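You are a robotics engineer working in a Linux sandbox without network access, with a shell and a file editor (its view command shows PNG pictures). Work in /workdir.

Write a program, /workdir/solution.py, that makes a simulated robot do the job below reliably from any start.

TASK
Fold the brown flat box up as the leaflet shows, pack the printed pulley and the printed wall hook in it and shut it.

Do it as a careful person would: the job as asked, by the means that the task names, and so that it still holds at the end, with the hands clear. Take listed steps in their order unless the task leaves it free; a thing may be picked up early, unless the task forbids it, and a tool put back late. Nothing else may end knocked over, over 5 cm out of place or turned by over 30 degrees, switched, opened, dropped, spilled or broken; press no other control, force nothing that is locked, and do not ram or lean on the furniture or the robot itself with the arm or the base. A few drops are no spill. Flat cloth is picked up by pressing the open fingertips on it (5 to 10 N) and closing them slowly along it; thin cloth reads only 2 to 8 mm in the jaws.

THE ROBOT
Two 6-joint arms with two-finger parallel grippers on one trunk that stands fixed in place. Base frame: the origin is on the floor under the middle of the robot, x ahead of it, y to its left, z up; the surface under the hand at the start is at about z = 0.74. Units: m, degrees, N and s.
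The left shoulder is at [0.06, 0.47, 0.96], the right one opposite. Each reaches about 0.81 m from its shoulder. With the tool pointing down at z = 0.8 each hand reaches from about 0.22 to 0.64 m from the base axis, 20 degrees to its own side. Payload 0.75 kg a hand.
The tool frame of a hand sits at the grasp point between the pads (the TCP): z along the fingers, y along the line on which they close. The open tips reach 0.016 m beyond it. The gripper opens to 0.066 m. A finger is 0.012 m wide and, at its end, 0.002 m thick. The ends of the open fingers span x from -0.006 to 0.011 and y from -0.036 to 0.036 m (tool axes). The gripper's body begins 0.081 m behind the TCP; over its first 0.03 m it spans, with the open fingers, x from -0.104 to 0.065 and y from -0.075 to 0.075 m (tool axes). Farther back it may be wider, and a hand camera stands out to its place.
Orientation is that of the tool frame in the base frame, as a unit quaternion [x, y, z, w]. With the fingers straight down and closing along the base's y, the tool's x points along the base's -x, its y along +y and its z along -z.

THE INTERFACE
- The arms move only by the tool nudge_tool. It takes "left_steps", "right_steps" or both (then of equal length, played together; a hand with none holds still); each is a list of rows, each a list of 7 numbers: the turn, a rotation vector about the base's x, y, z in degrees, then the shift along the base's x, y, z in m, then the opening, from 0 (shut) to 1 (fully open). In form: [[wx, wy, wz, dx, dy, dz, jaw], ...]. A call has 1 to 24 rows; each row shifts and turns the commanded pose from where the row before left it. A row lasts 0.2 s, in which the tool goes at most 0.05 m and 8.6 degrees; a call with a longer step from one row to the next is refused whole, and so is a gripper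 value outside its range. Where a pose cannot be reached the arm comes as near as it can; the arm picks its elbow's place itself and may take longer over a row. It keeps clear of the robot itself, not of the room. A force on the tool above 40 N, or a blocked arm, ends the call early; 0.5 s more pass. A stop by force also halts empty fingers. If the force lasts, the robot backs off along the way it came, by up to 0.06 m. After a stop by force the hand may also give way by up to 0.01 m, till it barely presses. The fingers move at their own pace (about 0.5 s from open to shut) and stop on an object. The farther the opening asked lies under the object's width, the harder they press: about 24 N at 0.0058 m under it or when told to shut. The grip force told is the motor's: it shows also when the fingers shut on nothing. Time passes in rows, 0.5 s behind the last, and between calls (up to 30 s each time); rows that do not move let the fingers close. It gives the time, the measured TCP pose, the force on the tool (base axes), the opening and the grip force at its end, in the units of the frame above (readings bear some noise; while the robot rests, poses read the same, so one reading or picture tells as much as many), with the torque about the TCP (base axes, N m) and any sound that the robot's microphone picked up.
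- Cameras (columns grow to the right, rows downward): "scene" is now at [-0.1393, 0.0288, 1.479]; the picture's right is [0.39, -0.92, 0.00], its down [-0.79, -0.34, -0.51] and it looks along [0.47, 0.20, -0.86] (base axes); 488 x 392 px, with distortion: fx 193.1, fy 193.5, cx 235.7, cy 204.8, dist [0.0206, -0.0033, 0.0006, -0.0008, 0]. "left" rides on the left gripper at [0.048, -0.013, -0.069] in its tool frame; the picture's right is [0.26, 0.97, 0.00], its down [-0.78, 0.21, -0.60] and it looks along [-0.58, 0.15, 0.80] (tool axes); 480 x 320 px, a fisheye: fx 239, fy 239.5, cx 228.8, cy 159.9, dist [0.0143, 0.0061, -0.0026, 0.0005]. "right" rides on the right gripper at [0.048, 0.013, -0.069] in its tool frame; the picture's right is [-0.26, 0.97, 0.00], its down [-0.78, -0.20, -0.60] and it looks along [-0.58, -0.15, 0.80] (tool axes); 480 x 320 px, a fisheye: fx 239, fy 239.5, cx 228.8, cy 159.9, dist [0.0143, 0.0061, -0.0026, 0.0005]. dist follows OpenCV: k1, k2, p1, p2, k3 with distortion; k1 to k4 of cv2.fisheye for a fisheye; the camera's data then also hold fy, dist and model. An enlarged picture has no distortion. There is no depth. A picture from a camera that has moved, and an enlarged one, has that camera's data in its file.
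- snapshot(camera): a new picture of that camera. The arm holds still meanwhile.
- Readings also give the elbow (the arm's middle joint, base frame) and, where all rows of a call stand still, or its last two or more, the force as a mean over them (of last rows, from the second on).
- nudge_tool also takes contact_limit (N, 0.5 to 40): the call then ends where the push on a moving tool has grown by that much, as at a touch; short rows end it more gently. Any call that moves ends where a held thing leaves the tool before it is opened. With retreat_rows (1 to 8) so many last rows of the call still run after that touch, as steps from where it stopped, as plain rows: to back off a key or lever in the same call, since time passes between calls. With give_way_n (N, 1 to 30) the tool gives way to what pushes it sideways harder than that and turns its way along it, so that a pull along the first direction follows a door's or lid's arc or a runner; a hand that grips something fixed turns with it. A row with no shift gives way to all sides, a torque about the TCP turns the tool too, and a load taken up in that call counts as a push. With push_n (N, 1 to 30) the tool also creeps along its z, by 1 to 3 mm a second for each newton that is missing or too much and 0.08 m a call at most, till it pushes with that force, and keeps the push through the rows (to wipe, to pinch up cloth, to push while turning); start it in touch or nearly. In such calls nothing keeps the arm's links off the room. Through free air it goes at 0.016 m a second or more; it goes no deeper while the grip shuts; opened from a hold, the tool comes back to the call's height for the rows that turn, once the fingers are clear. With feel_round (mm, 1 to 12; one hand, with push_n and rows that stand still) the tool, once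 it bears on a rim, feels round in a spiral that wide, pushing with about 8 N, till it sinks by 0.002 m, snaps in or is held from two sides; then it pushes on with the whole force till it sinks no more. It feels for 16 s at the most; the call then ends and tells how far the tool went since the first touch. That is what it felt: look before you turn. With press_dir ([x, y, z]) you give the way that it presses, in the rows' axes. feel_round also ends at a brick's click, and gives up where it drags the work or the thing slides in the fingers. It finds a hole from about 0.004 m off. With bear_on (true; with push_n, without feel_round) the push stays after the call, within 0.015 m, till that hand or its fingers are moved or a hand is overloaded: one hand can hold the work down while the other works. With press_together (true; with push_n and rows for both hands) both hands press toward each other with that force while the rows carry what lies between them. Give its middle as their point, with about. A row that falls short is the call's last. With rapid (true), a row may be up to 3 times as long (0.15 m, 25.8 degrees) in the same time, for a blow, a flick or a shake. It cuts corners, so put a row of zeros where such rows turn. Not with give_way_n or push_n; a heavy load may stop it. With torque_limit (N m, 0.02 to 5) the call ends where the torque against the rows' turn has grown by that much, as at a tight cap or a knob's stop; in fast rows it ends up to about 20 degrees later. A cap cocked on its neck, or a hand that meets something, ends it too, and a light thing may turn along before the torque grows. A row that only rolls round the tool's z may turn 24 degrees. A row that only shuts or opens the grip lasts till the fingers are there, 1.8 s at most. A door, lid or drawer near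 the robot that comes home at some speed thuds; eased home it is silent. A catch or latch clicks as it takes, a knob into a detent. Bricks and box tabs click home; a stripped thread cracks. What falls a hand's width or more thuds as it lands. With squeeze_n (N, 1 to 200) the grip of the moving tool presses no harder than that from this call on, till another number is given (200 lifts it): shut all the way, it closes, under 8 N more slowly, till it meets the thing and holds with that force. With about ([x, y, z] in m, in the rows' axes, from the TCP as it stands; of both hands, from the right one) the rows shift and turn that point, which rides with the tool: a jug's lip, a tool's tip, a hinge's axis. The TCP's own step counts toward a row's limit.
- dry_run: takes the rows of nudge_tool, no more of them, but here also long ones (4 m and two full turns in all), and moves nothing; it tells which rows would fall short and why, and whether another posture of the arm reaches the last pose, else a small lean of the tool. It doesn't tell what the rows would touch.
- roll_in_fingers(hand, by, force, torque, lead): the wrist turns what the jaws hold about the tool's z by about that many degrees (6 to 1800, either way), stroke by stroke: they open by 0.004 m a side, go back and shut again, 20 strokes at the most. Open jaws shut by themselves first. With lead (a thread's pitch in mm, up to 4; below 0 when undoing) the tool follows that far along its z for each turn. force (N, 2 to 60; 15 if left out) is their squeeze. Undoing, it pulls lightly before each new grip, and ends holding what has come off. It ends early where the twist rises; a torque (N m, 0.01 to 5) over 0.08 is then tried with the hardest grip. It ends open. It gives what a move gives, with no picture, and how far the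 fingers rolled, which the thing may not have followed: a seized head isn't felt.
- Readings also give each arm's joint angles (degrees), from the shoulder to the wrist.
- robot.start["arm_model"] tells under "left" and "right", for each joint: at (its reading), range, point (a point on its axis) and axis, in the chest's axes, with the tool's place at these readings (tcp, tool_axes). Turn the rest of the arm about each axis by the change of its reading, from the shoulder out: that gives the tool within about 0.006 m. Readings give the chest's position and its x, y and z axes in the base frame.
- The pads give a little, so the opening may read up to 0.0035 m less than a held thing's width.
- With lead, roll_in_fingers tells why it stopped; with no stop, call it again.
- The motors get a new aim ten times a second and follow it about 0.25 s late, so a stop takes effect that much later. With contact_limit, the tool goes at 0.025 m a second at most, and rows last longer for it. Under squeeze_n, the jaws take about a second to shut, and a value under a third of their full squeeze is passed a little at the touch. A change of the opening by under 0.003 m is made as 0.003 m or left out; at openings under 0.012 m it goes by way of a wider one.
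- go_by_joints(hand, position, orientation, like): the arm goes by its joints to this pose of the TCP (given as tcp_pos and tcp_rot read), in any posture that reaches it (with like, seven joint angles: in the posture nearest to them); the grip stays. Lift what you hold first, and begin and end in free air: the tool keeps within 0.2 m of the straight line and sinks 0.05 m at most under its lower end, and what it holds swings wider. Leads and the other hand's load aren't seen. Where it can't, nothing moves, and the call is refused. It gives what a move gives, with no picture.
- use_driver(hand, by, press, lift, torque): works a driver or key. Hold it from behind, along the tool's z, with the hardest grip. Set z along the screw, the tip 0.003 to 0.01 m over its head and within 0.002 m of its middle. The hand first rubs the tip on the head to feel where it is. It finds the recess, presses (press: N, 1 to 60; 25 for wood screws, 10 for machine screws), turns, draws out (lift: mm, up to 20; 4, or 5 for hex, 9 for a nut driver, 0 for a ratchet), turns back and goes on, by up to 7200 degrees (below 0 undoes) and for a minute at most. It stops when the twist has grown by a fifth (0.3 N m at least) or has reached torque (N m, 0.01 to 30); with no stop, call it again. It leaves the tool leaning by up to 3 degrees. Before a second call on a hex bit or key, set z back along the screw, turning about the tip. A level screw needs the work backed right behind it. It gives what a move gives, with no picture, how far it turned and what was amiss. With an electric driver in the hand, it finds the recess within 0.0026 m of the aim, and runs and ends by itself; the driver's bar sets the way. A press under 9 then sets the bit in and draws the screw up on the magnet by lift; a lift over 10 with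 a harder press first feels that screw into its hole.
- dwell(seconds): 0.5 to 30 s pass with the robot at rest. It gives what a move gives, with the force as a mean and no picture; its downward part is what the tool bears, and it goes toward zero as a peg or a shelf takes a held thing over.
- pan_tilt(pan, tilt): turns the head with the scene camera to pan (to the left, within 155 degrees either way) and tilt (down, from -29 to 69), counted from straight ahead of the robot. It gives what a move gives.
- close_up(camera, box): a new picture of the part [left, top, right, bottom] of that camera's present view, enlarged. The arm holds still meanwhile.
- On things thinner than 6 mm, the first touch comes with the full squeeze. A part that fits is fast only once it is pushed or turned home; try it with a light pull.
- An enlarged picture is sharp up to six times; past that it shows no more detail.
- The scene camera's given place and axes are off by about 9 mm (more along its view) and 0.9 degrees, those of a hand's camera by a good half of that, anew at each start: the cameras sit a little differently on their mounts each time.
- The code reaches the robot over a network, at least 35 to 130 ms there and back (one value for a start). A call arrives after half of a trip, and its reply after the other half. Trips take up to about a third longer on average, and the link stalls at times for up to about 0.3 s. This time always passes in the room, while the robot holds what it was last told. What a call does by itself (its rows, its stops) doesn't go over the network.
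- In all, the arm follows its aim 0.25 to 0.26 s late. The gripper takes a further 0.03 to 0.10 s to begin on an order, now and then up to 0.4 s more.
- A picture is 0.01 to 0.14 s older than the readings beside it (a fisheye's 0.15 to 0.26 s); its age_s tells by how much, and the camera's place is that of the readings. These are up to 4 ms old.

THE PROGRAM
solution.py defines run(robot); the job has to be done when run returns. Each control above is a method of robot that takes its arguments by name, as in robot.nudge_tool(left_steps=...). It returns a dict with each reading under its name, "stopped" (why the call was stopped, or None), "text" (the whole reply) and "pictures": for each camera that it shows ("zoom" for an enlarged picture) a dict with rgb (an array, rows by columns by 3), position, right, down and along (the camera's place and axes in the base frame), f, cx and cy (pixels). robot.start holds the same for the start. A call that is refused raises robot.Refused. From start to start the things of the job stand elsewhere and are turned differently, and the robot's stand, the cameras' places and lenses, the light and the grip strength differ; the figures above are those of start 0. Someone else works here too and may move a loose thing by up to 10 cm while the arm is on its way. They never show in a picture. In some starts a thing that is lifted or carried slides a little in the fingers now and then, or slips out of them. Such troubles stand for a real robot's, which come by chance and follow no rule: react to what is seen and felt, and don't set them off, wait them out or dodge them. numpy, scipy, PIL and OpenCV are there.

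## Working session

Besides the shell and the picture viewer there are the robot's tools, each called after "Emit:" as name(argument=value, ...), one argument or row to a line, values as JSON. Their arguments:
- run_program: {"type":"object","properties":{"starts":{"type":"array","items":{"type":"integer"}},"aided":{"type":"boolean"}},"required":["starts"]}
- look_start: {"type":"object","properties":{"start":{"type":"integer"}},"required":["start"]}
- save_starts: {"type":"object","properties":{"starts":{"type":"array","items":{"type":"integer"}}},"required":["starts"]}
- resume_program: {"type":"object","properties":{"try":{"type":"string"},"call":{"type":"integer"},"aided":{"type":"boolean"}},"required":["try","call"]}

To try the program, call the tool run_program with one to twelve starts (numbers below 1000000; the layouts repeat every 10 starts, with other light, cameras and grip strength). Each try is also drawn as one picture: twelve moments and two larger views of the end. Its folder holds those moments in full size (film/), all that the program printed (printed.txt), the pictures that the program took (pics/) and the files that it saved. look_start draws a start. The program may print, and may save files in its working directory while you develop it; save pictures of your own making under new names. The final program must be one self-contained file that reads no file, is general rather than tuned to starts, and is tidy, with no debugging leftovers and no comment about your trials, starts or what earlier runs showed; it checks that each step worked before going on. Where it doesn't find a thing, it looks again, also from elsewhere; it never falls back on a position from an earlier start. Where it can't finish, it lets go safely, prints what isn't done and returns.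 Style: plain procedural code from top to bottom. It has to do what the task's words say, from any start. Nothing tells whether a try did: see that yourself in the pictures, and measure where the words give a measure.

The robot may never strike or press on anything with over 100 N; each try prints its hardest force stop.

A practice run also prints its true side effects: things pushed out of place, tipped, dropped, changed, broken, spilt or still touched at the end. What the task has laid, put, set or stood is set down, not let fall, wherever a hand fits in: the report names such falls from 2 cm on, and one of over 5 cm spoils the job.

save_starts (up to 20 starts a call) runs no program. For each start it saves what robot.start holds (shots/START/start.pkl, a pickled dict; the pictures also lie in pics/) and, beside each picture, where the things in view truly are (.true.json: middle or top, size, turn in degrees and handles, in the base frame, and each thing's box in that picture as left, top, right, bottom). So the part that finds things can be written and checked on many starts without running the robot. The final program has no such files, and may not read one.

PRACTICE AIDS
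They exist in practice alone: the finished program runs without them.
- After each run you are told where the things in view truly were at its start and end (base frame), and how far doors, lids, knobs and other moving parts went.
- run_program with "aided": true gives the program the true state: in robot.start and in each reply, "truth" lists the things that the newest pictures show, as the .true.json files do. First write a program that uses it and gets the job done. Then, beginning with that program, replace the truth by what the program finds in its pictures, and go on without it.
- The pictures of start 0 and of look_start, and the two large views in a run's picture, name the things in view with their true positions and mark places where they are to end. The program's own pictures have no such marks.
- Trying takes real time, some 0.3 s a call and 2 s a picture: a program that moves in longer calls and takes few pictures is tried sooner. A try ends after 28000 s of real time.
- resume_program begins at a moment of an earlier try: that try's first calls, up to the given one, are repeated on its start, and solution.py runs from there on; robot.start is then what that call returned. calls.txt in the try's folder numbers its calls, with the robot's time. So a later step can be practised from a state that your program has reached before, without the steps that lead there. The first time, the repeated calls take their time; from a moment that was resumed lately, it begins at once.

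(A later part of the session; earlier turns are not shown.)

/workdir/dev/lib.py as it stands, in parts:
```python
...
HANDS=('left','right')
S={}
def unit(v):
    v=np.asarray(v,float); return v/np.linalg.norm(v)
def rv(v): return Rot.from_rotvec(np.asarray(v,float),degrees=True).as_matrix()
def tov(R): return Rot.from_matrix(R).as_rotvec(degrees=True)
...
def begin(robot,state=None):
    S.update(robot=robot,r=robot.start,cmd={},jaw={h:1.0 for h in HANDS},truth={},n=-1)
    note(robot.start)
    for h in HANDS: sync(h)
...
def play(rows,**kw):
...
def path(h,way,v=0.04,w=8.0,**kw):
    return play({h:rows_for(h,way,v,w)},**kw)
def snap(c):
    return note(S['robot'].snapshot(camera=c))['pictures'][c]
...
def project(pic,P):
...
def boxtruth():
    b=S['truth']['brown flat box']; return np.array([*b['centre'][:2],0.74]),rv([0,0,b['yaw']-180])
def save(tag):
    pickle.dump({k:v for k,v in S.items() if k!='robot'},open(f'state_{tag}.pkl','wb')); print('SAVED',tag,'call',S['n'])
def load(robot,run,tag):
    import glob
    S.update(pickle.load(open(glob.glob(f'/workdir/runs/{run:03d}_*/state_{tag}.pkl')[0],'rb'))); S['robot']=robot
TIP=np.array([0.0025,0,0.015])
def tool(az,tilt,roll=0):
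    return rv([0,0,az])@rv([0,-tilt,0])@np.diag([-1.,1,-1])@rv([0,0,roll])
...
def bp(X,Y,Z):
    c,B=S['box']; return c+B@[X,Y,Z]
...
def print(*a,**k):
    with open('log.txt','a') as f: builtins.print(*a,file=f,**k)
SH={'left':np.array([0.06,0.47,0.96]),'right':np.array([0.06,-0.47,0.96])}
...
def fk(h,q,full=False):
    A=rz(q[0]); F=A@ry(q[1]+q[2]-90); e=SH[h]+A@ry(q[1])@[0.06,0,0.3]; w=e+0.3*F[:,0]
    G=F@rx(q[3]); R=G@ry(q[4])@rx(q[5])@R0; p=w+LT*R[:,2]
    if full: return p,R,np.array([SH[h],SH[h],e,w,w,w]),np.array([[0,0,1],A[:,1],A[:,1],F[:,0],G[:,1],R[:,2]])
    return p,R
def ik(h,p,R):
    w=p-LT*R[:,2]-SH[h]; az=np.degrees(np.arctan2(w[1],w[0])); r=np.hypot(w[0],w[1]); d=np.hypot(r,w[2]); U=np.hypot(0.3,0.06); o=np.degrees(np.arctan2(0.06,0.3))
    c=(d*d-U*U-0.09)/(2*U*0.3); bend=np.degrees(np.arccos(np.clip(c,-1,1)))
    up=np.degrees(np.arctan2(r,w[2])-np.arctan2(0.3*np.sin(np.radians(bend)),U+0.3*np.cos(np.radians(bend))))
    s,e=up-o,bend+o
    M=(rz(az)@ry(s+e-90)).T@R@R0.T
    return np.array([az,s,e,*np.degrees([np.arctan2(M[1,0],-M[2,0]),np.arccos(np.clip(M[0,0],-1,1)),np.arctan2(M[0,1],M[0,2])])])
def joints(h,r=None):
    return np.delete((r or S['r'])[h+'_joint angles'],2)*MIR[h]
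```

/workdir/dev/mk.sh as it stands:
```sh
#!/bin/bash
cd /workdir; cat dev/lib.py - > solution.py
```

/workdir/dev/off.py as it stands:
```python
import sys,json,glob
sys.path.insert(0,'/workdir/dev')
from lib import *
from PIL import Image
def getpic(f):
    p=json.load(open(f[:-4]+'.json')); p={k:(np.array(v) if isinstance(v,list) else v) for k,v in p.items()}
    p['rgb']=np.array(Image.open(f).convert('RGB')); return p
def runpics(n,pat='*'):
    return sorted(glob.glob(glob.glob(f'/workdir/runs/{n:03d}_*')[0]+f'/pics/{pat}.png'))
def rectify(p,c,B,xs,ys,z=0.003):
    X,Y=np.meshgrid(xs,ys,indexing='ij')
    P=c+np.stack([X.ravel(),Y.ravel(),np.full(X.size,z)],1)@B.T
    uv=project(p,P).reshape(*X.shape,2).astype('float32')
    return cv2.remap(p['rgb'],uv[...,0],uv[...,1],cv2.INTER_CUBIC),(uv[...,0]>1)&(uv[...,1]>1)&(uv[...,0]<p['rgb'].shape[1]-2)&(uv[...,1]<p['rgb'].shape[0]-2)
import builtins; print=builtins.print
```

View /tmp/all.png

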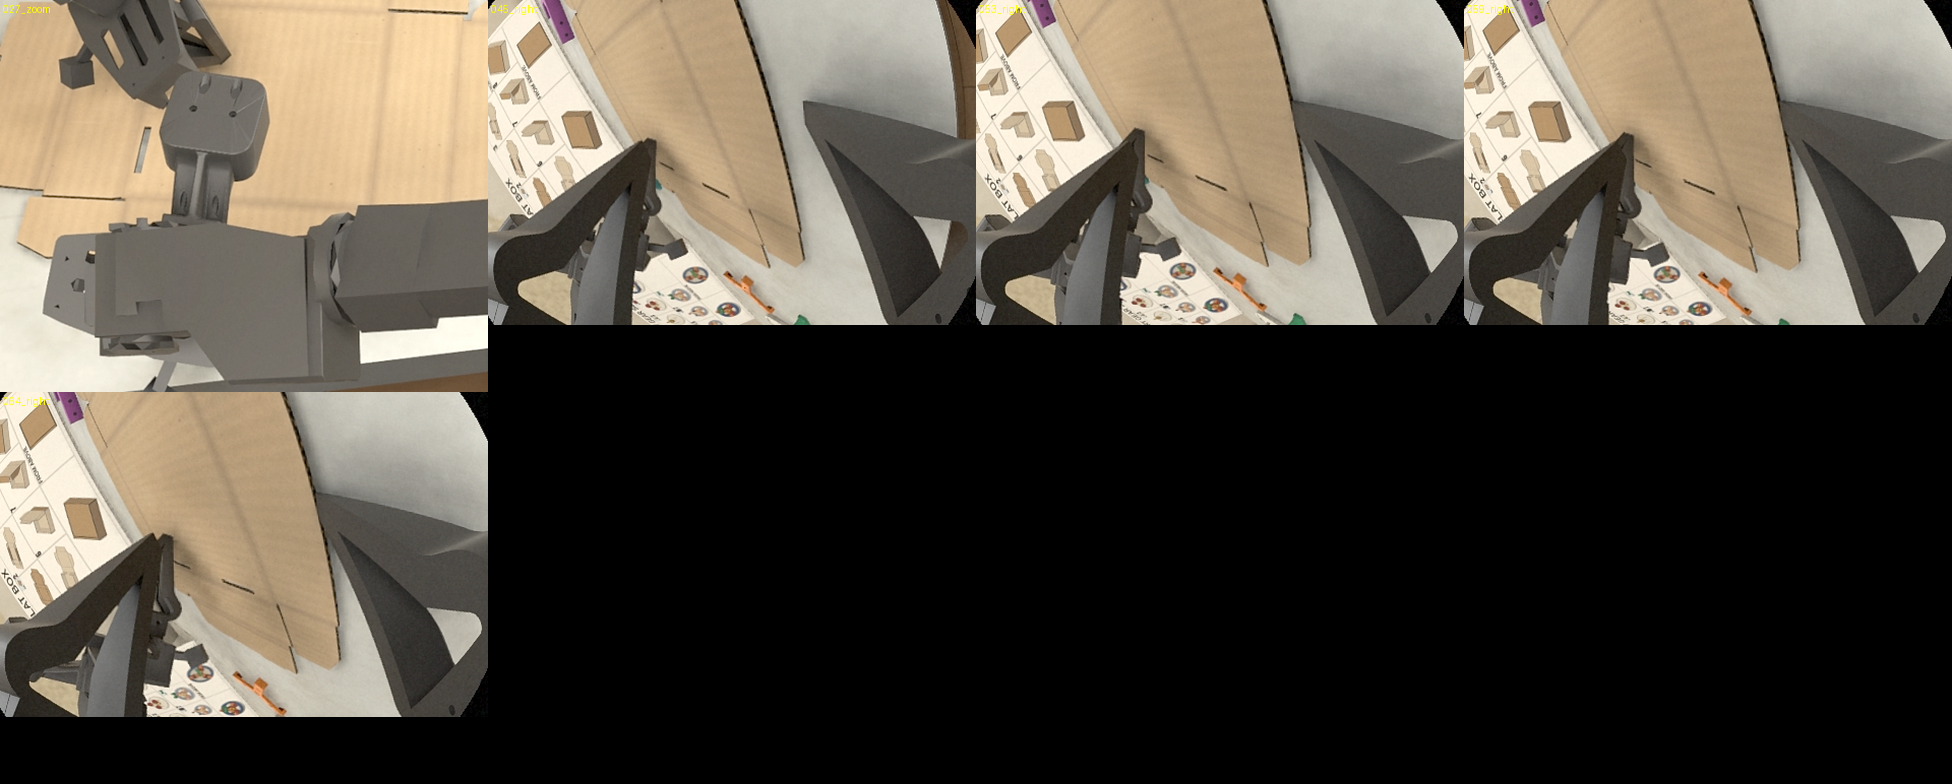

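```bash
cd /workdir; python3 - <<'EOF'
import sys; sys.path.insert(0,'/workdir/dev')
from off import *
W=np.full((750,1800,3),255,'uint8')
for ri,(run,h) in enumerate((('009_start4','left'),('009_start4','right'),('009_start13','right'))):
        D,pics,T,am=pickle.load(open(f'runs/{run}/data.pkl','rb'))
        d=[x for x in D if x[0]==h]
        q=np.array([joints(h,x[3]) for x in d]); qc=np.array([ik(h,*x[2]) for x in d])
        qm=np.array([ik(h,np.array(x[3][h+'_tcp_pos']),Rot.from_quat(x[3][h+'_tcp_rot']).as_matrix()) for x in d])
        dq=np.diff(qm,axis=0); lag=(qc-qm)[1:]
        for j in range(6):
            x0,y0=j*300,ri*250
            cv2.line(W,(x0,y0+125),(x0+290,y0+125),(0,0,0)); cv2.line(W,(x0+150,y0),(x0+150,y0+240),(0,0,0))
            for v in (-2,-1,1,2): cv2.line(W,(x0,y0+125+v*40),(x0+290,y0+125+v*40),(220,220,220))
            for a,b,qq in zip(dq[:,j],lag[:,j],q[1:]):
                c=np.clip((qq[1]-25)/40,0,1)
                cv2.circle(W,(int(x0+150+np.clip(a,-5,5)*28),int(y0+125-b*40)),3,(int(255*c),0,int(255-255*c)),-1)
Image.fromarray(W).save('/tmp/all.png')
EOF
```

```text
(no output)
```

View /tmp/all.png

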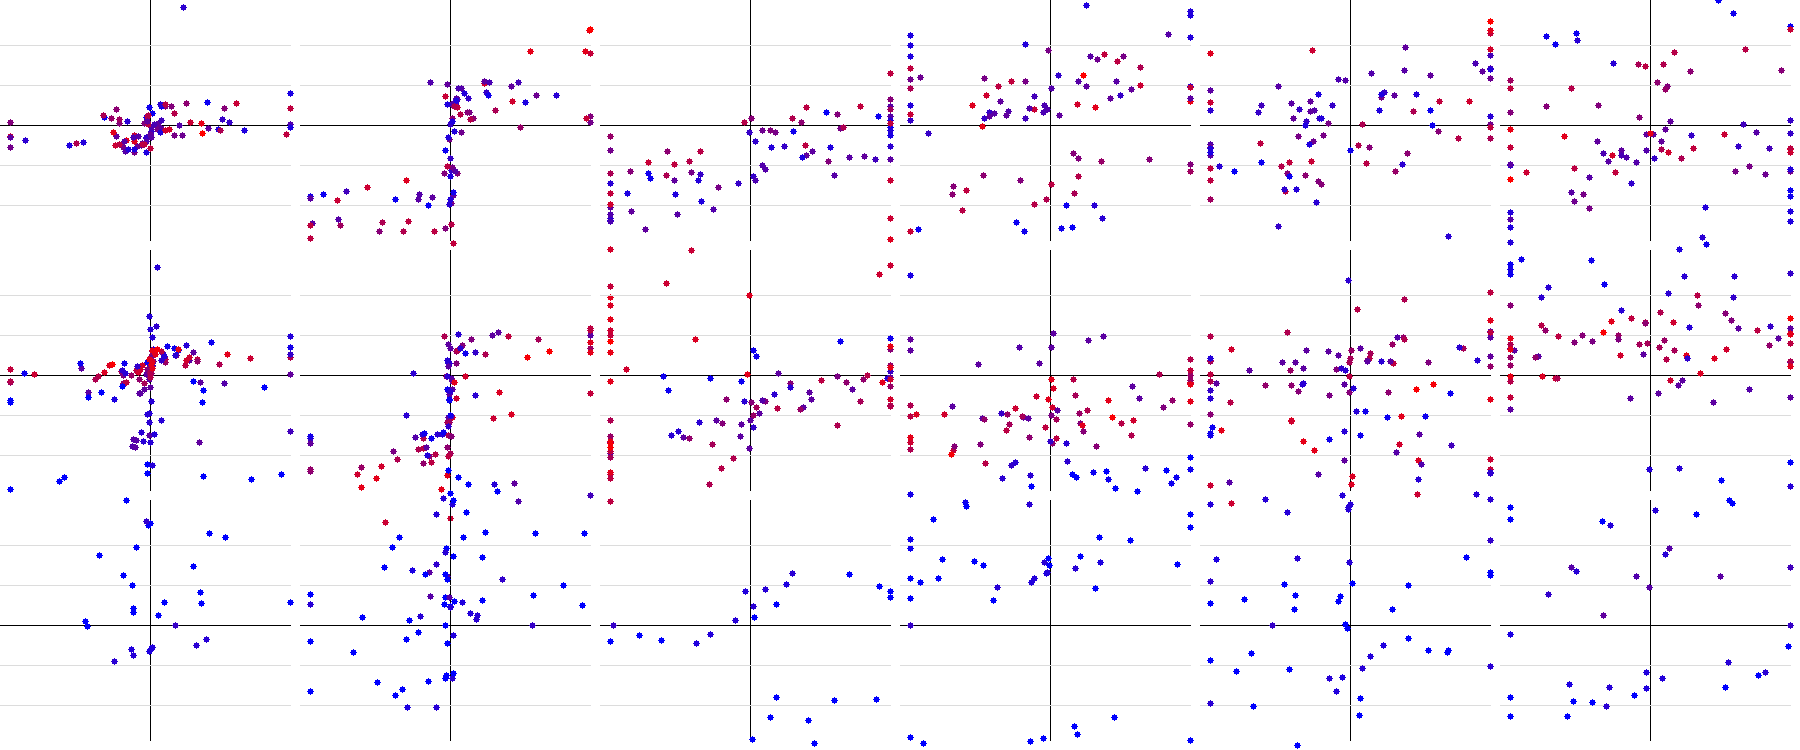

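```bash
cd /workdir; cat >> dev/lib.py <<'EOF'
def jac(h,q):
    p,R,O,A=fk(h,q,True); return np.vstack([np.cross(A,p-O).T,A.T])
def qread(h,r=None):
    r=r or S['r']; return ik(h,np.array(r[h+'_tcp_pos']),Rot.from_quat(r[h+'_tcp_rot']).as_matrix())
def torques(h,r=None):
    r=r or S['r']; return -jac(h,joints(h,r)).T@np.r_[r[h+'_force'],r[h+'_wrist_torque']]
EOF
python3 - <<'EOF'
import sys; sys.path.insert(0,'/workdir/dev')
from off import *
from scipy.optimize import least_squares
W=np.full((1000,1800,3),255,'uint8')
for ri,(run,h) in enumerate((('009_start4','left'),('009_start4','right'))):
        D,pics,T,am=pickle.load(open(f'runs/{run}/data.pkl','rb'))
        d=[x for x in D if x[0]==h]
        qm=np.array([qread(h,x[3]) for x in d]); tau=np.array([torques(h,x[3]) for x in d])
        dq=np.diff(qm,axis=0)
        def lagf(x): return (np.array([ik(h,c[2][0]+x[:3]/1000,c[2][1]@rv(x[3:6])) for c in d])-qm)[1:]
        m=np.abs(dq)>0.4
        def res(x):
            return ((lagf(x)-x[6:12]-x[12:18]*np.sign(dq))*m).ravel()
        s=least_squares(res,np.zeros(18),loss='soft_l1',f_scale=0.3); print(h,s.x.round(2)); lag=lagf(s.x); print(' res',s.fun.reshape(-1,6).std(0))
        for j in range(6):
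          for k,(xs,ys) in enumerate(((np.clip(dq[:,j],-5,5)*28,lag[:,j]),(np.clip(dq[:,j],-5,5)*28,tau[1:,j]*[1,0.5,0.5,3,3,3][j]))):
            x0,y0=j*300,(ri*2+k)*250
            cv2.line(W,(x0,y0+125),(x0+290,y0+125),(0,0,0)); cv2.line(W,(x0+150,y0),(x0+150,y0+240),(0,0,0))
            for v in (-2,-1,1,2): cv2.line(W,(x0,y0+125+v*40),(x0+290,y0+125+v*40),(220,220,220))
            for a,b,qq in zip(xs,ys,qm[1:]):
                c=np.clip((qq[1]-25)/40,0,1)
                cv2.circle(W,(int(x0+150+a),int(y0+125-b*40)),3,(int(255*c),0,int(255-255*c)),-1)
        for i in range(9,27): print(np.round(dq[i],1),np.round(lag[i],2),np.round(tau[i+1],2)) if ri==0 else 0
Image.fromarray(W).save('/tmp/all.png')
EOF
```

```text
left [-0.28  0.56  4.03 -0.55 -0.91 -2.23 -0.02 -1.44 -0.41 -0.04 -0.21 -2.29  0.18  1.36  0.63  0.33  0.48  0.35]
 res [0.0863 0.3722 0.4269 0.3328 0.3554 0.3268]
[-1.   0.7 -2.1  2.6  1.1 -2.4] [-0.21 -0.42 -0.48  0.24  0.19 -2.64] [-0.31 -1.78 -5.66 -0.01 -3.65  0.04]
[ 0.9  0.1  3.2 -2.3 -1.8  3.6] [ 0.11 -1.73  0.52 -0.43 -0.64 -1.8 ] [ 0.49  1.71  4.2   0.03  2.4  -0.09]
[-0.5  0.   0.9 -0.1 -0.9 -2.1] [-0.33 -2.66  0.48  0.26 -0.68 -2.85] [-0.59  0.49  4.94 -0.09  3.27 -0.03]
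[ 0.3 -0.  -1.1 -0.9 -0.8  3.1] [ 0.24 -1.02 -0.95 -0.58 -0.32 -1.87] [ 0.75 -2.51 -4.14 -0.03 -2.59 -0.08]
[-0.3 -4.9 11.4  1.5 -7.8 -2.8] [-0.07 -3.12  1.   -0.3  -1.09 -1.93] [-0.35 -0.68  4.23  0.09  2.76  0.08]
[  1.1   3.1 -12.   -4.6  11.9   4.1] [ 0.1   0.07 -1.45 -0.32  0.85 -2.14] [ 0.93 -0.48 -4.43 -0.02 -3.2  -0.05]
[-0.5  0.4  0.4  1.7 -1.3 -2.7] [-0.19 -0.87  0.52  0.09 -0.81 -2.75] [-0.27  2.37  3.1   0.11  1.35  0.02]
[-0.9 -4.   8.8  4.2 -5.8 -6.2] [-0.29 -3.04  0.81  0.58 -0.98 -2.98] [-0.6  -0.16  4.45 -0.02  2.93  0.06]
[ 23.3  -0.7 -10.   -0.1  33.4 -17.2] [ 0.31  0.1  -1.28 -0.37  0.63 -2.3 ] [ 0.27 -2.16 -5.81  0.18 -3.8   0.01]
[-0.1  0.2  0.4  0.  -1.3 -0.1] [-0.11 -0.37 -0.04  0.14 -0.44 -2.33] [-0.4   2.46  2.43 -0.03  0.71  0.  ]
[ 0.   0.  -1.3 -1.5  0.8 -0.8] [ 0.23 -0.44 -1.1  -0.41  0.45 -2.56] [ 0.26 -2.23 -4.97 -0.16 -3.02 -0.07]
[ 2.1  2.2 -4.2 -1.8  2.9  0.1] [ 0.21 -0.04 -1.06 -0.15  0.36 -2.01] [ 0.26 -2.7  -6.1  -0.16 -4.01  0.01]
[-1.2  0.1  4.1  2.2 -1.4  0.6] [ 0.   -2.72  0.18 -0.1  -0.21 -1.84] [ 0.04  0.93  5.92  0.17  4.49 -0.02]
[ 0.3 -0.1 -5.3 -1.5  4.7  0.7] [ 0.33  0.03 -1.01 -0.52  0.51 -1.73] [ 0.98 -1.73 -5.45  0.07 -3.95  0.02]
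[ 0.   0.3  2.   2.9 -2.   0.4] [ 0.05 -0.34  0.25  0.13 -0.64 -2.17] [-0.05  2.69  2.63  0.13  0.83  0.06]
[-0.3 -0.6  2.2  1.3 -1.4 -1. ] [-0.2  -2.75  0.26  0.21 -0.44 -2.37] [-0.15  1.12  6.12  0.06  4.58 -0.  ]
[ 0.4  0.2 -2.7 -2.2  1.6 -0.1] [ 0.2  -0.31 -0.34 -0.54 -0.09 -2.01] [ 0.66 -2.03 -5.91  0.05 -4.14 -0.  ]
[ -23.8    5.6    2.8   11.4  -17.7 -137. ] [-0.33 -0.17 -0.9   0.3  -0.04 -2.89] [-0.85 -2.23 -6.06  0.24 -4.    0.05]
right [ 1.02 -3.46 11.38 -0.85 -0.66 -7.56 -0.37 -2.29  0.19  0.19  0.09 -7.97  0.2   1.37  0.63  0.32  0.36  0.24]
 res [0.0792 0.2439 0.3891 0.2647 0.2907 0.3231]
```

View /tmp/all.png

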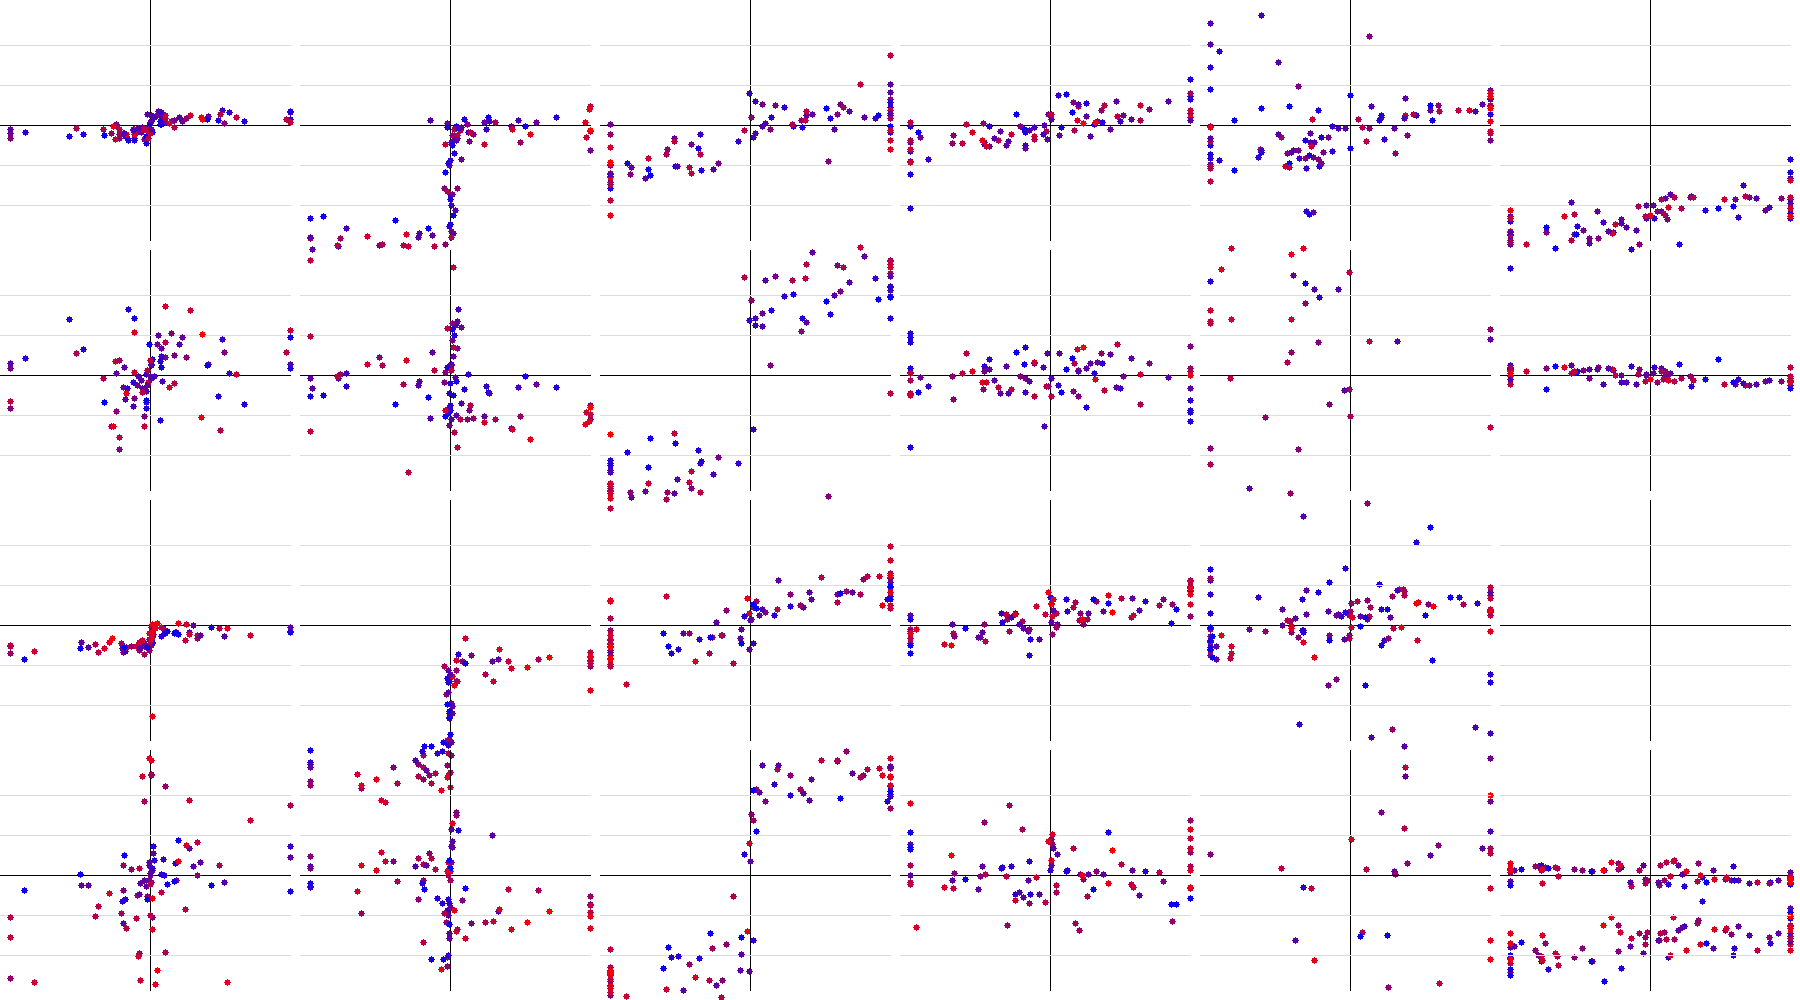

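```bash
cd /workdir; cat >> dev/lib.py <<'EOF'
def blank_panels():
    def both(half): return half+[(-x,y) for x,y in half[::-1]]
    P={'base':(None,None,None,both([(.0815,-.0767),(.0815,.0767)])),
       'F':('base',(0,.0767),(1,0),both([(.082,.0767),(.082,.125)])),
       'T':('F',(0,.125),(1,0),both([(.0785,.125),(.0785,.1316)])),
       'I':('T',(0,.1316),(1,0),both([(.0785,.1316),(.0757,.178),(.062,.178),(.060,.181),(.029,.181),(.027,.178)])),
       'B':('base',(0,-.0767),(-1,0),both([(.0805,-.1247),(.0805,-.0767)])),
       'L':('B',(0,-.1247),(-1,0),both([(.077,-.2676),(.077,-.1247)])),
       'P':('L',(0,-.2676),(-1,0),both([(.060,-.308),(.0715,-.2676)]))}
    for k,s in (('L',1),('R',-1)):
        def m(q): return [(s*x,y) for x,y in q][::s]
        P['s'+k]=('base',(s*.0815,0),(0,-s),m([(.0815,-.0735),(.129,-.0735),(.129,.0735),(.0815,.0735)]))
        P['f'+k]=('s'+k,(0,.0735),(1,0),m([(.084,.0735),(.127,.0735),(.127,.1135),(.117,.1333),(.084,.1333)]))
        P['b'+k]=('s'+k,(0,-.0735),(-1,0),m([(.084,-.129),(.117,-.129),(.127,-.109),(.127,-.0735),(.084,-.0735)]))
        P['w'+k]=('L',(s*.077,0),(0,-s),m([(.077,-.2615),(.116,-.246),(.116,-.1755),(.109,-.161),(.101,-.149),(.092,-.139),(.084,-.1335),(.077,-.1315)]))
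    return P
PANELS=blank_panels()
def panel_frames(ang):
    F={'base':(np.eye(3),np.zeros(3))}
    for n,(par,pt,ax,_) in PANELS.items():
        if par:
            R=rv(np.array([*ax,0.])*ang.get(n,0)); c=np.array([*pt,.0015]); A,a=F[par]
            F[n]=(A@R,A@(c-R@c)+a)
    return F
def rim_samples(step=0.006):
    out={}
    polys={n:np.array(v[3],'float32') for n,v in PANELS.items()}
    for n,q in polys.items():
        pts=[]
        for a,b in zip(q,np.roll(q,-1,0)):
            l=np.linalg.norm(b-a); t=(b-a)/l; nrm=np.array([t[1],-t[0]]); k=int(l/step)
            for i in range(k):
                p=a+(b-a)*(i+0.5)/k
                if all(cv2.pointPolygonTest(o*1000,tuple(float(v) for v in (p+0.005*nrm)*1000),False)<0 for o in polys.values()): pts.append([*p,*nrm])
        out[n]=np.array(pts).reshape(-1,4)
    return out
RIM=rim_samples()
def flat_rim(names):
    r=np.vstack([RIM[n] for n in names]); return np.column_stack([r[:,:2],np.full(len(r),.003)]),np.column_stack([r[:,2:],np.zeros(len(r))])
def cardness(pic):
    a=cv2.GaussianBlur(pic['rgb'].astype('float32'),(0,0),0.8); return a[...,0]-a[...,2]
def sample(img,uv):
    uv=uv.astype('float32'); return cv2.remap(img,uv[...,0],uv[...,1],cv2.INTER_LINEAR,borderMode=cv2.BORDER_CONSTANT,borderValue=np.nan)
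def find_edges(pic,img,P,N,reach,level):
    u=project(pic,P); t=project(pic,P+0.001*np.cross([0,0,1],N))-u; n=np.column_stack([t[:,1],-t[:,0]]); n/=np.linalg.norm(n,axis=1)[:,None]
    n*=np.sign(((project(pic,P+0.001*N)-u)*n).sum(1))[:,None]
    s=np.arange(-reach-2,reach+2.01,0.5); pr=sample(img,u[:,None]+s[None,:,None]*n[:,None])
    g=np.nan_to_num(pr[:,:-6]-pr[:,6:]); s=s[3:-3]; i=np.clip((g*(1-0.3*np.abs(s)/reach)).argmax(1),1,len(s)-2); k=np.arange(len(u))
    a,b,c=g[k,i-1],g[k,i],g[k,i+1]; d=s[i]+0.5*np.clip(0.5*(a-c)/np.minimum(a-2*b+c,-1e-6),-1,1)
    ok=(b>0.3*level)&(b>=a)&(b>=c)&(pr[k,np.minimum(i+6,pr.shape[1]-1)]>-9)
    return u+d[:,None]*n,n,ok
def moved(pic,x,about):
    R=rv(x[3:]); q=dict(pic); q['position']=about+R@(pic['position']-about)+x[:3]/1000
    for k in ('right','down','along'): q[k]=R@pic[k]
    return q
EOF
cat > dev/t1.py <<'EOF'
import sys; sys.path.insert(0,'/workdir/dev')
from off import *
from scipy.optimize import least_squares
def fitcam(pic,P,N,about,fmask):
    img=cardness(pic); level=np.percentile(img,85); img=np.where(fmask,np.nan,img).astype('float32'); x=np.zeros(6)
    for reach in (30,20,12,6,3,2):
        e,n,ok=find_edges(moved(pic,x,about),img,P,N,reach,level)
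        ok&=np.hypot(e[:,0]-pic['cx'],e[:,1]-pic['cy'])<250
        s=least_squares(lambda x:np.r_[((project(moved(pic,x,about),P[ok])-e[ok])*n[ok]).sum(1),x/[10,10,10,4,4,4]*reach/6],x,loss='cauchy',f_scale=reach/5); x=s.x
    r=s.fun[:-6]; return x,(np.abs(r)<1).sum(),len(r),np.sqrt(np.mean(r[np.abs(r)<1.5]**2)),np.sqrt(np.diag(np.linalg.inv(s.jac.T@s.jac)))*0.4,e[ok]
if __name__=='__main__':
  D,pics,T,am=pickle.load(open(f'runs/009_start4/data.pkl','rb'))
  c=np.array([0.482,0.033,0.74]);B=rv([0,0,-11]); P,N=flat_rim(PANELS); P=c+P@B.T; N=N@B.T
  tiles=[];out=[]
  for h in HANDS:
    st=np.array([p['rgb'].max(2) for g,i,p in pics if g==h]); fm=cv2.dilate((np.percentile(st,85,axis=0)<70).astype('uint8'),np.ones((5,5)))>0
    for g,i,p in pics:
        if g!=h: continue
        r=D[i][3]; t=np.array(r[h+'_tcp_pos']); R=Rot.from_quat(r[h+'_tcp_rot']).as_matrix()
        x,a,b,rms,sd,e=fitcam(p,P,N,t+R@TIP,fm); q=qread(h,r)
        print(h[0],q.round(0),'d',x[:3].round(1),x[3:].round(1),'tool',(R.T@x[:3]).round(1),(R.T@x[3:]).round(1),a,b,round(rms,2),sd[:3].round(1))
        out.append((h,q,t,R,x,a,sd,p))
        im=p['rgb'].copy()
        for u in project(moved(p,x,t+R@TIP),P): 
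            if np.abs(u).max()<1e3: cv2.circle(im,(int(round(u[0])),int(round(u[1]))),1,(0,255,0),-1)
        tiles.append(im)
  pickle.dump(out,open('/tmp/cal4.pkl','wb'))
  Image.fromarray(np.vstack([np.hstack(tiles[k:k+16:4]) for k in (0,20)])).save('/tmp/all.png')
EOF
python3 dev/t1.py
```

```text
l [-52.  32.  90.  22.  38.  39.] d [-1.  -7.6 -4.8] [ 1.3 -0.2 -0.6] tool [-7.4 -1.2  5.1] [0.2 1.  1.1] 103 104 0.17 [0.2 0.4 0.3]
l [-50.  33.  89.  15.  35.  49.] d [-5.7 -9.1 -3. ] [ 1.  -0.8 -0.7] tool [-10.2  -3.6   2.5] [-0.4  0.7  1.2] 95 95 0.1 [0.3 0.3 0.5]
l [-62.  44.  67.  -4.  43. 100.] d [-6.   2.1 -4.7] [ 2.4 -0.7 -0. ] tool [-4.9 -5.7  2.4] [2.  1.3 0.7] 46 46 0.14 [0.3 0.2 0.9]
l [-62.  38.  76.  -1.  40.  92.] d [-3.9 -1.7 -8.7] [ 2.  -0.2 -0.5] tool [-4.2 -3.9  7.7] [1.7 0.7 0.9] 44 44 0.18 [0.4 0.4 1.1]
l [-38.  40.  65.  -2.  75.  74.] d [ 0.4 -1.2  2.2] [ 2.  -1.2  1. ] tool [-1.1  0.8 -2.2] [-0.4  2.3 -1. ] 99 99 0.16 [0.3 0.2 0.2]
l [-38.  40.  61.  -2.  78.  74.] d [-3.4  0.4 -2.8] [ 2.9 -1.4  0.5] tool [-0.8 -3.3  2.8] [-0.2  3.3 -0.4] 102 103 0.12 [0.4 0.2 0.2]
l [-62.  46.  63.  10.  60. -63.] d [ 8.2 -6.7  2.8] [ 1.3 -2.6  0.2] tool [-8.9 -6.4 -0.4] [-1.4 -2.5  0.3] 79 79 0.12 [0.1 0.2 0.2]
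l [-60.  47.  61.   7.  62. -61.] d [ 7.3 -7.5  3.5] [ 1.4 -2.3 -0.1] tool [-8.  -7.5 -1.4] [-1.4 -2.2  0.6] 66 66 0.13 [0.1 0.2 0.2]
l [-51.  27.  91.  -8.  31. -44.] d [ 3.3 -6.1  0.3] [ 1.3 -0.9 -0.9] tool [-3.  -5.3  3.2] [-1.  -0.3  1.5] 72 72 0.12 [0.3 0.8 0.4]
l [-51.  27.  95.  -6.  30. -47.] d [ 3.4 -6.5  0.2] [ 1.4 -0.9 -1.6] tool [-2.9 -5.9  3.3] [-0.9 -0.1  2.2] 64 64 0.1 [0.2 1.1 0.6]
l [-43.  30.  91. -51.  28. 107.] d [-11.8  -5.2  -8.8] [ 1.4  0.8 -1. ] tool [ -3.6 -13.2   7.5] [1.7 0.7 0.4] 84 85 0.18 [0.6 0.3 0.4]
l [-43.  31.  90. -42.  30.  96.] d [-11.4  -7.4  -5.4] [ 1.7  0.3 -1.5] tool [ -6.8 -11.1   6.7] [1.7 1.  1.3] 75 75 0.14 [0.6 0.4 0.4]
l [-51.  61.  38.   6.  55.  51.] d [ -9.1 -10.1  -4.8] [ 0.2 -0.8 -0.3] tool [-11.1  -8.2   4.2] [-0.6  0.2  0.5] 53 53 0.13 [0.8 0.4 0.5]
l [-53.  61.  36.   5.  58.  50.] d [ 1.5 -4.  -1.8] [ 0.6 -2.3  0.7] tool [-2.9  1.5  3.3] [-2.1  1.3  0.3] 54 54 0.16 [0.6 0.2 0.3]
l [-42.  53.  54.   2.  48. -68.] d [ 5.  -4.4  4.3] [ 0.6 -1.5 -0.7] tool [-3.3 -7.1 -1.1] [ 0.3 -1.2  1.2] 36 36 0.09 [5.8 2.1 4.7]
l [-41.  56.  51.  -4.  47. -61.] d [ 0.9 -3.6  5.8] [ 2.2 -0.9 -0.4] tool [-0.3 -5.8 -3.8] [-1.6 -1.2  1.3] 36 36 0.07 [2.  5.9 2.1]
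l [-34.  67.  20. -11.  77. 105.] d [-11.7   1.8 -17.6] [3.6 0.8 1.2] tool [ -5.7 -14.3  14.6] [ 3.1  2.1 -1. ] 106 106 0.12 [0.2 0.5 0.4]
l [-36.  52.  48. -13.  61. 112.] d [-4.5  2.4 -6.9] [2.1 0.2 1. ] tool [-1.6 -6.8  4.9] [ 1.8  1.4 -0.6] 112 112 0.1 [0.3 0.5 0.4]
l [-46.  40.  74.   5.  48.  51.] d [-4.2 -6.1 -2.5] [ 1.7 -1.1 -0.3] tool [-6.4 -3.8  2.4] [-0.7  1.7  0.9] 80 80 0.15 [0.4 0.7 0.2]
l [-46.  37.  78.   6.  47.  51.] d [-2.3 -4.5 -2. ] [ 1.6 -1.2 -0.3] tool [-4.6 -2.1  2.1] [-0.8  1.6  1. ] 81 81 0.08 [0.4 0.8 0.2]
r [48. 39. 74.  0. 55. 18.] d [-2.5 -1.6 -6.8] [ 2.2  3.3 -7.4] tool [ 4.2 -0.6  6.1] [-2.1  1.3  8. ] 68 68 0.12 [0.4 1.1 0.2]
r [50. 39. 75. -5. 51. 27.] d [ 1.8 -3.5 -1.8] [ 2.4  3.7 -6.5] tool [ 0.3 -4.   1.5] [-1.9  2.   7.4] 63 64 0.18 [0.7 1.5 0.3]
r [39. 48. 68. 39. 49. -1.] d [3.3 0.7 2.1] [ 1.8  4.7 -5.6] tool [-3.6  0.7 -1.5] [-2.2  0.   7.3] 61 63 0.26 [0.8 1.2 0.7]
r [38. 51. 62. 37. 54.  0.] d [ 6.9 -0.4  3.5] [ 1.9  4.8 -5.2] tool [-6.8 -0.4 -3.6] [-2.6  0.2  6.9] 63 63 0.1 [1.1 0.9 0.7]
r [49. 54. 53. -9. 45. -1.] d [ 5.3 -4.2 -3.3] [ 3.4  3.9 -6.2] tool [ 2.1 -6.2  3.8] [-1.7  0.6  7.8] 53 53 0.11 [1.2 0.7 0.6]
r [50. 54. 54. -8. 44. -2.] d [ 4.  -2.2 -1.4] [ 3.   3.7 -6. ] tool [ 0.5 -4.2  2.1] [-1.5  0.6  7.5] 64 64 0.1 [1.1 0.7 0.5]
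r [53. 46. 66. -5. 52. -3.] d [ 3.2 -5.  -0.6] [ 2.7  3.7 -6.1] tool [ 2.7 -5.3  0.5] [-2.8  0.3  7.1] 61 61 0.14 [0.4 0.5 0.4]
r [52. 46. 63. -3. 54. -6.] d [ 2.3 -5.4 -2.6] [ 2.5  3.2 -6.5] tool [ 4.2 -4.6  1.8] [-2.   0.1  7.4] 57 57 0.12 [0.5 0.6 0.4]
r [59. 32. 89. -6. 29. 10.] d [ 5.7 -7.  -3.6] [ 2.5  4.6 -6.4] tool [ 3.8 -8.8  2. ] [-1.1  0.7  8.1] 80 80 0.14 [0.2 0.8 0.4]
r [59. 32. 88. -4. 29.  9.] d [ 6.4 -7.  -1.2] [ 2.5  4.7 -6. ] tool [ 2.1 -9.4 -0.2] [-1.4  0.6  7.9] 73 74 0.1 [0.2 0.8 0.4]
r [ 37.  57.  38.  23.  53. -64.] d [ 4.3 -2.9  0.1] [ 3.4  4.6 -4.7] tool [ 2.8 -4.3 -0.7] [-0.7 -1.9  7.2] 65 65 0.11 [1.1 1.1 0.9]
r [ 35.  59.  36.  25.  53. -70.] d [ 4.4 -1.2  0.8] [ 3.9  4.8 -4.4] tool [ 1.3 -4.5 -0.3] [-0.9 -2.5  7.1] 55 55 0.14 [0.8 1.2 0.8]
r [52. 39. 70.  1. 69. 88.] d [ 1.  -2.3 -0.3] [ 1.3  3.4 -6.4] tool [-2.1 -1.3  0.2] [0.9 3.4 6.6] 60 61 0.11 [0.4 0.3 0.6]
r [ 54.  40.  74.  -9.  64. 100.] d [-1.7 -3.3 -0.4] [ 1.8  3.5 -6.8] tool [-0.9 -3.6  0.3] [2.  3.4 6.8] 58 60 0.22 [0.3 0.3 0.7]
r [41. 49. 71. 19. 29. 35.] d [ 6.5 -0.6 -1.3] [ 1.9  4.7 -5.8] tool [-6.  -0.9  2.7] [0.3 1.3 7.6] 52 53 0.24 [0.6 1.6 0.8]
r [42. 58. 49.  8. 46. 46.] d [ 5.7 -1.8 -3.6] [ 3.   4.8 -5.8] tool [-5.  -2.7  4. ] [-0.7  2.2  7.8] 45 45 0.09 [0.3 0.8 0.5]
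r [ 53.  27. 101. -24.  33. -26.] d [ 6.9 -8.2 -3. ] [ 2.8  3.2 -7.3] tool [ 9.3 -4.4  4.2] [-2.1  0.2  8.2] 105 106 0.19 [0.3 0.2 0.2]
r [ 49.  27.  99. -13.  34. -34.] d [ 4.6 -5.1 -4.2] [ 2.7  2.7 -6.9] tool [ 6.1 -2.8  4.5] [-1.3 -0.3  7.7] 101 103 0.2 [0.2 0.2 0.2]
r [ 51.  61.  44.  42.  53. -51.] d [ 9.8  0.8 -0.3] [ 1.2  5.2 -4.9] tool [-2.  -9.6 -0.7] [-0.9 -2.1  6.8] 54 54 0.12 [0.6 1.1 0.8]
r [ 52.  58.  48.  38.  48. -46.] d [ 7.3 -0.2  4.4] [ 1.8  5.3 -4.3] tool [-4.2 -6.3 -3.9] [-1.6 -2.   6.6] 60 60 0.11 [0.6 1.1 0.9]
```

View /tmp/all.png

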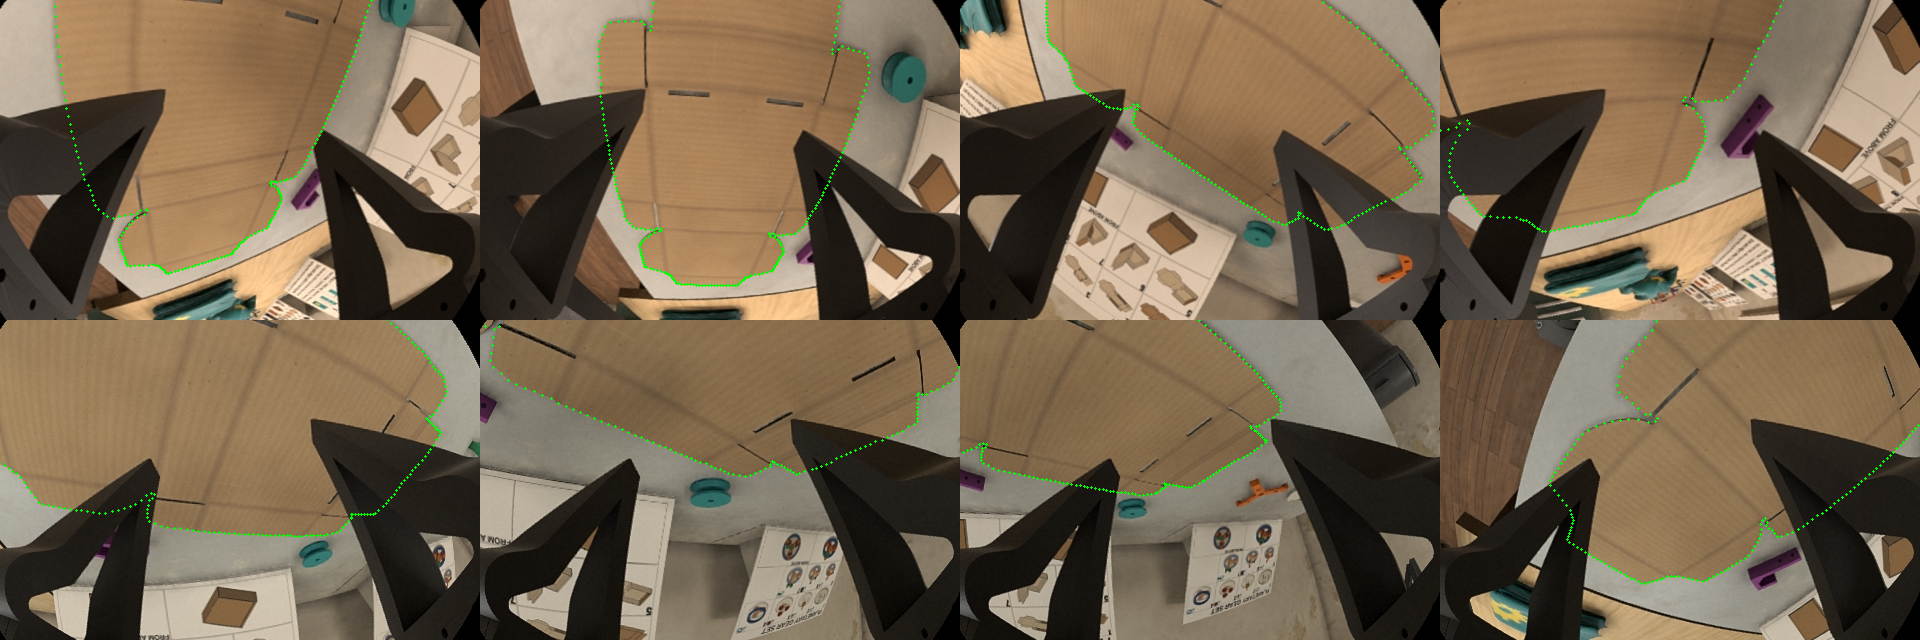

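```bash
cd /workdir; cat >> dev/lib.py <<'EOF'
BAND=np.array([0.19,1.36,0.60,0.30,0.38,0.28])
SAG=np.array([0,-1.15,-0.25,0,-0.1,0])
def jbegin():
    S['qd']={h:qread(h) for h in HANDS}; S['dir']={h:np.zeros(6) for h in HANDS}; S['bias']={h:SAG.copy() for h in HANDS}
def jrows(h,qs,jaws):
    p,R=S['cmd'][h]; q0=S['qd'][h]; d=S['dir'][h]; out=[]
    for q,j in zip(qs,jaws):
        d=np.clip(d+(q-q0)/0.08,-1,1); q0=q
        p1,R1=fk(h,q+S['bias'][h]+BAND*d); dp=p1-p; t=tov(R1@R.T)
        n=int(max(np.linalg.norm(dp)/0.0499,np.linalg.norm(t)/8.55))+1
        out+=[[*(t/n),*(dp/n),j]]*n; p,R=p1,R1
    S['qd'][h]=q0; S['dir'][h]=d
    return out
def jline(h,q,v=0.035,w=7.5):
    q0=S['qd'][h]; J=np.abs(q-q0); a,b=fk(h,q0),fk(h,q)
    n=int(max(np.linalg.norm(a[0]-b[0])/v,np.linalg.norm(tov(a[1]@b[1].T))/w,J.max()/9))+1
    return [q0+(q-q0)*(i+1)/n for i in range(n)]
def jgo(h,q,jaw=None,rest=0):
    qs=jline(h,q)+[q]*rest; return play({h:jrows(h,qs,[S['jaw'][h] if jaw is None else jaw]*len(qs))})
EOF
dev/mk.sh <<'EOF'
def run(robot):
    begin(robot); jbegin()
    S['box']=boxtruth(); rng=np.random.default_rng(int(abs(S['box'][0][0])*1e4)); D=[]; pics=[]
    def rec(h,k): D.append((h,k,S['cmd'][h],{a:b for a,b in S['r'].items() if a not in('truth','pictures')},S['qd'][h],S['dir'][h]))
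    for h in HANDS:
        o='right' if h=='left' else 'left'; sg=1 if h=='left' else -1
        jgo(o,ik(o,np.array([0.36,-0.45*sg,1.0]),tool(0,0)))
        for k in range(14):
            while True:
                t=bp(rng.uniform(-0.12,0.1),rng.uniform(-0.15,0.1),rng.uniform(0.13,0.18)); az=np.degrees(np.arctan2(*(t-SH[h])[1::-1]))
                R=tool(az+rng.uniform(-60,60),rng.uniform(0,45),rng.uniform(-110,110)); q=ik(h,t,R)
                hit=t+unit(R@[-0.5,0,0.85])*0.2
                if q[1]<62 and q[2]>35 and q[4]>25 and abs(q[5])<140 and (t-0.2*R[:,2])[0]>0.27 and np.linalg.norm((hit-bp(0,-0.05,0))[:2])<0.15: break
            jgo(h,q,jaw=1,rest=3); rec(h,k); pics.append((h,len(D)-1,snap(h)))
            for j in range(4):
                m=10**rng.uniform(-2.5,-1.6)
                t2=t+rng.uniform(-1,1,3)*m; R2=rv(rng.uniform(-1,1,3)*m*200)@R
                jgo(h,ik(h,t2,R2),rest=3); rec(h,k)
                if j==3: pics.append((h,len(D)-1,snap(h)))
        jgo(h,S['qd'][h],jaw=0,rest=5); rec(h,k); pics.append((h,len(D)-1,snap(h)))
    pickle.dump((D,pics,S['truth'],S['box']),open('data.pkl','wb'))
EOF
```

```text
(no output)
```

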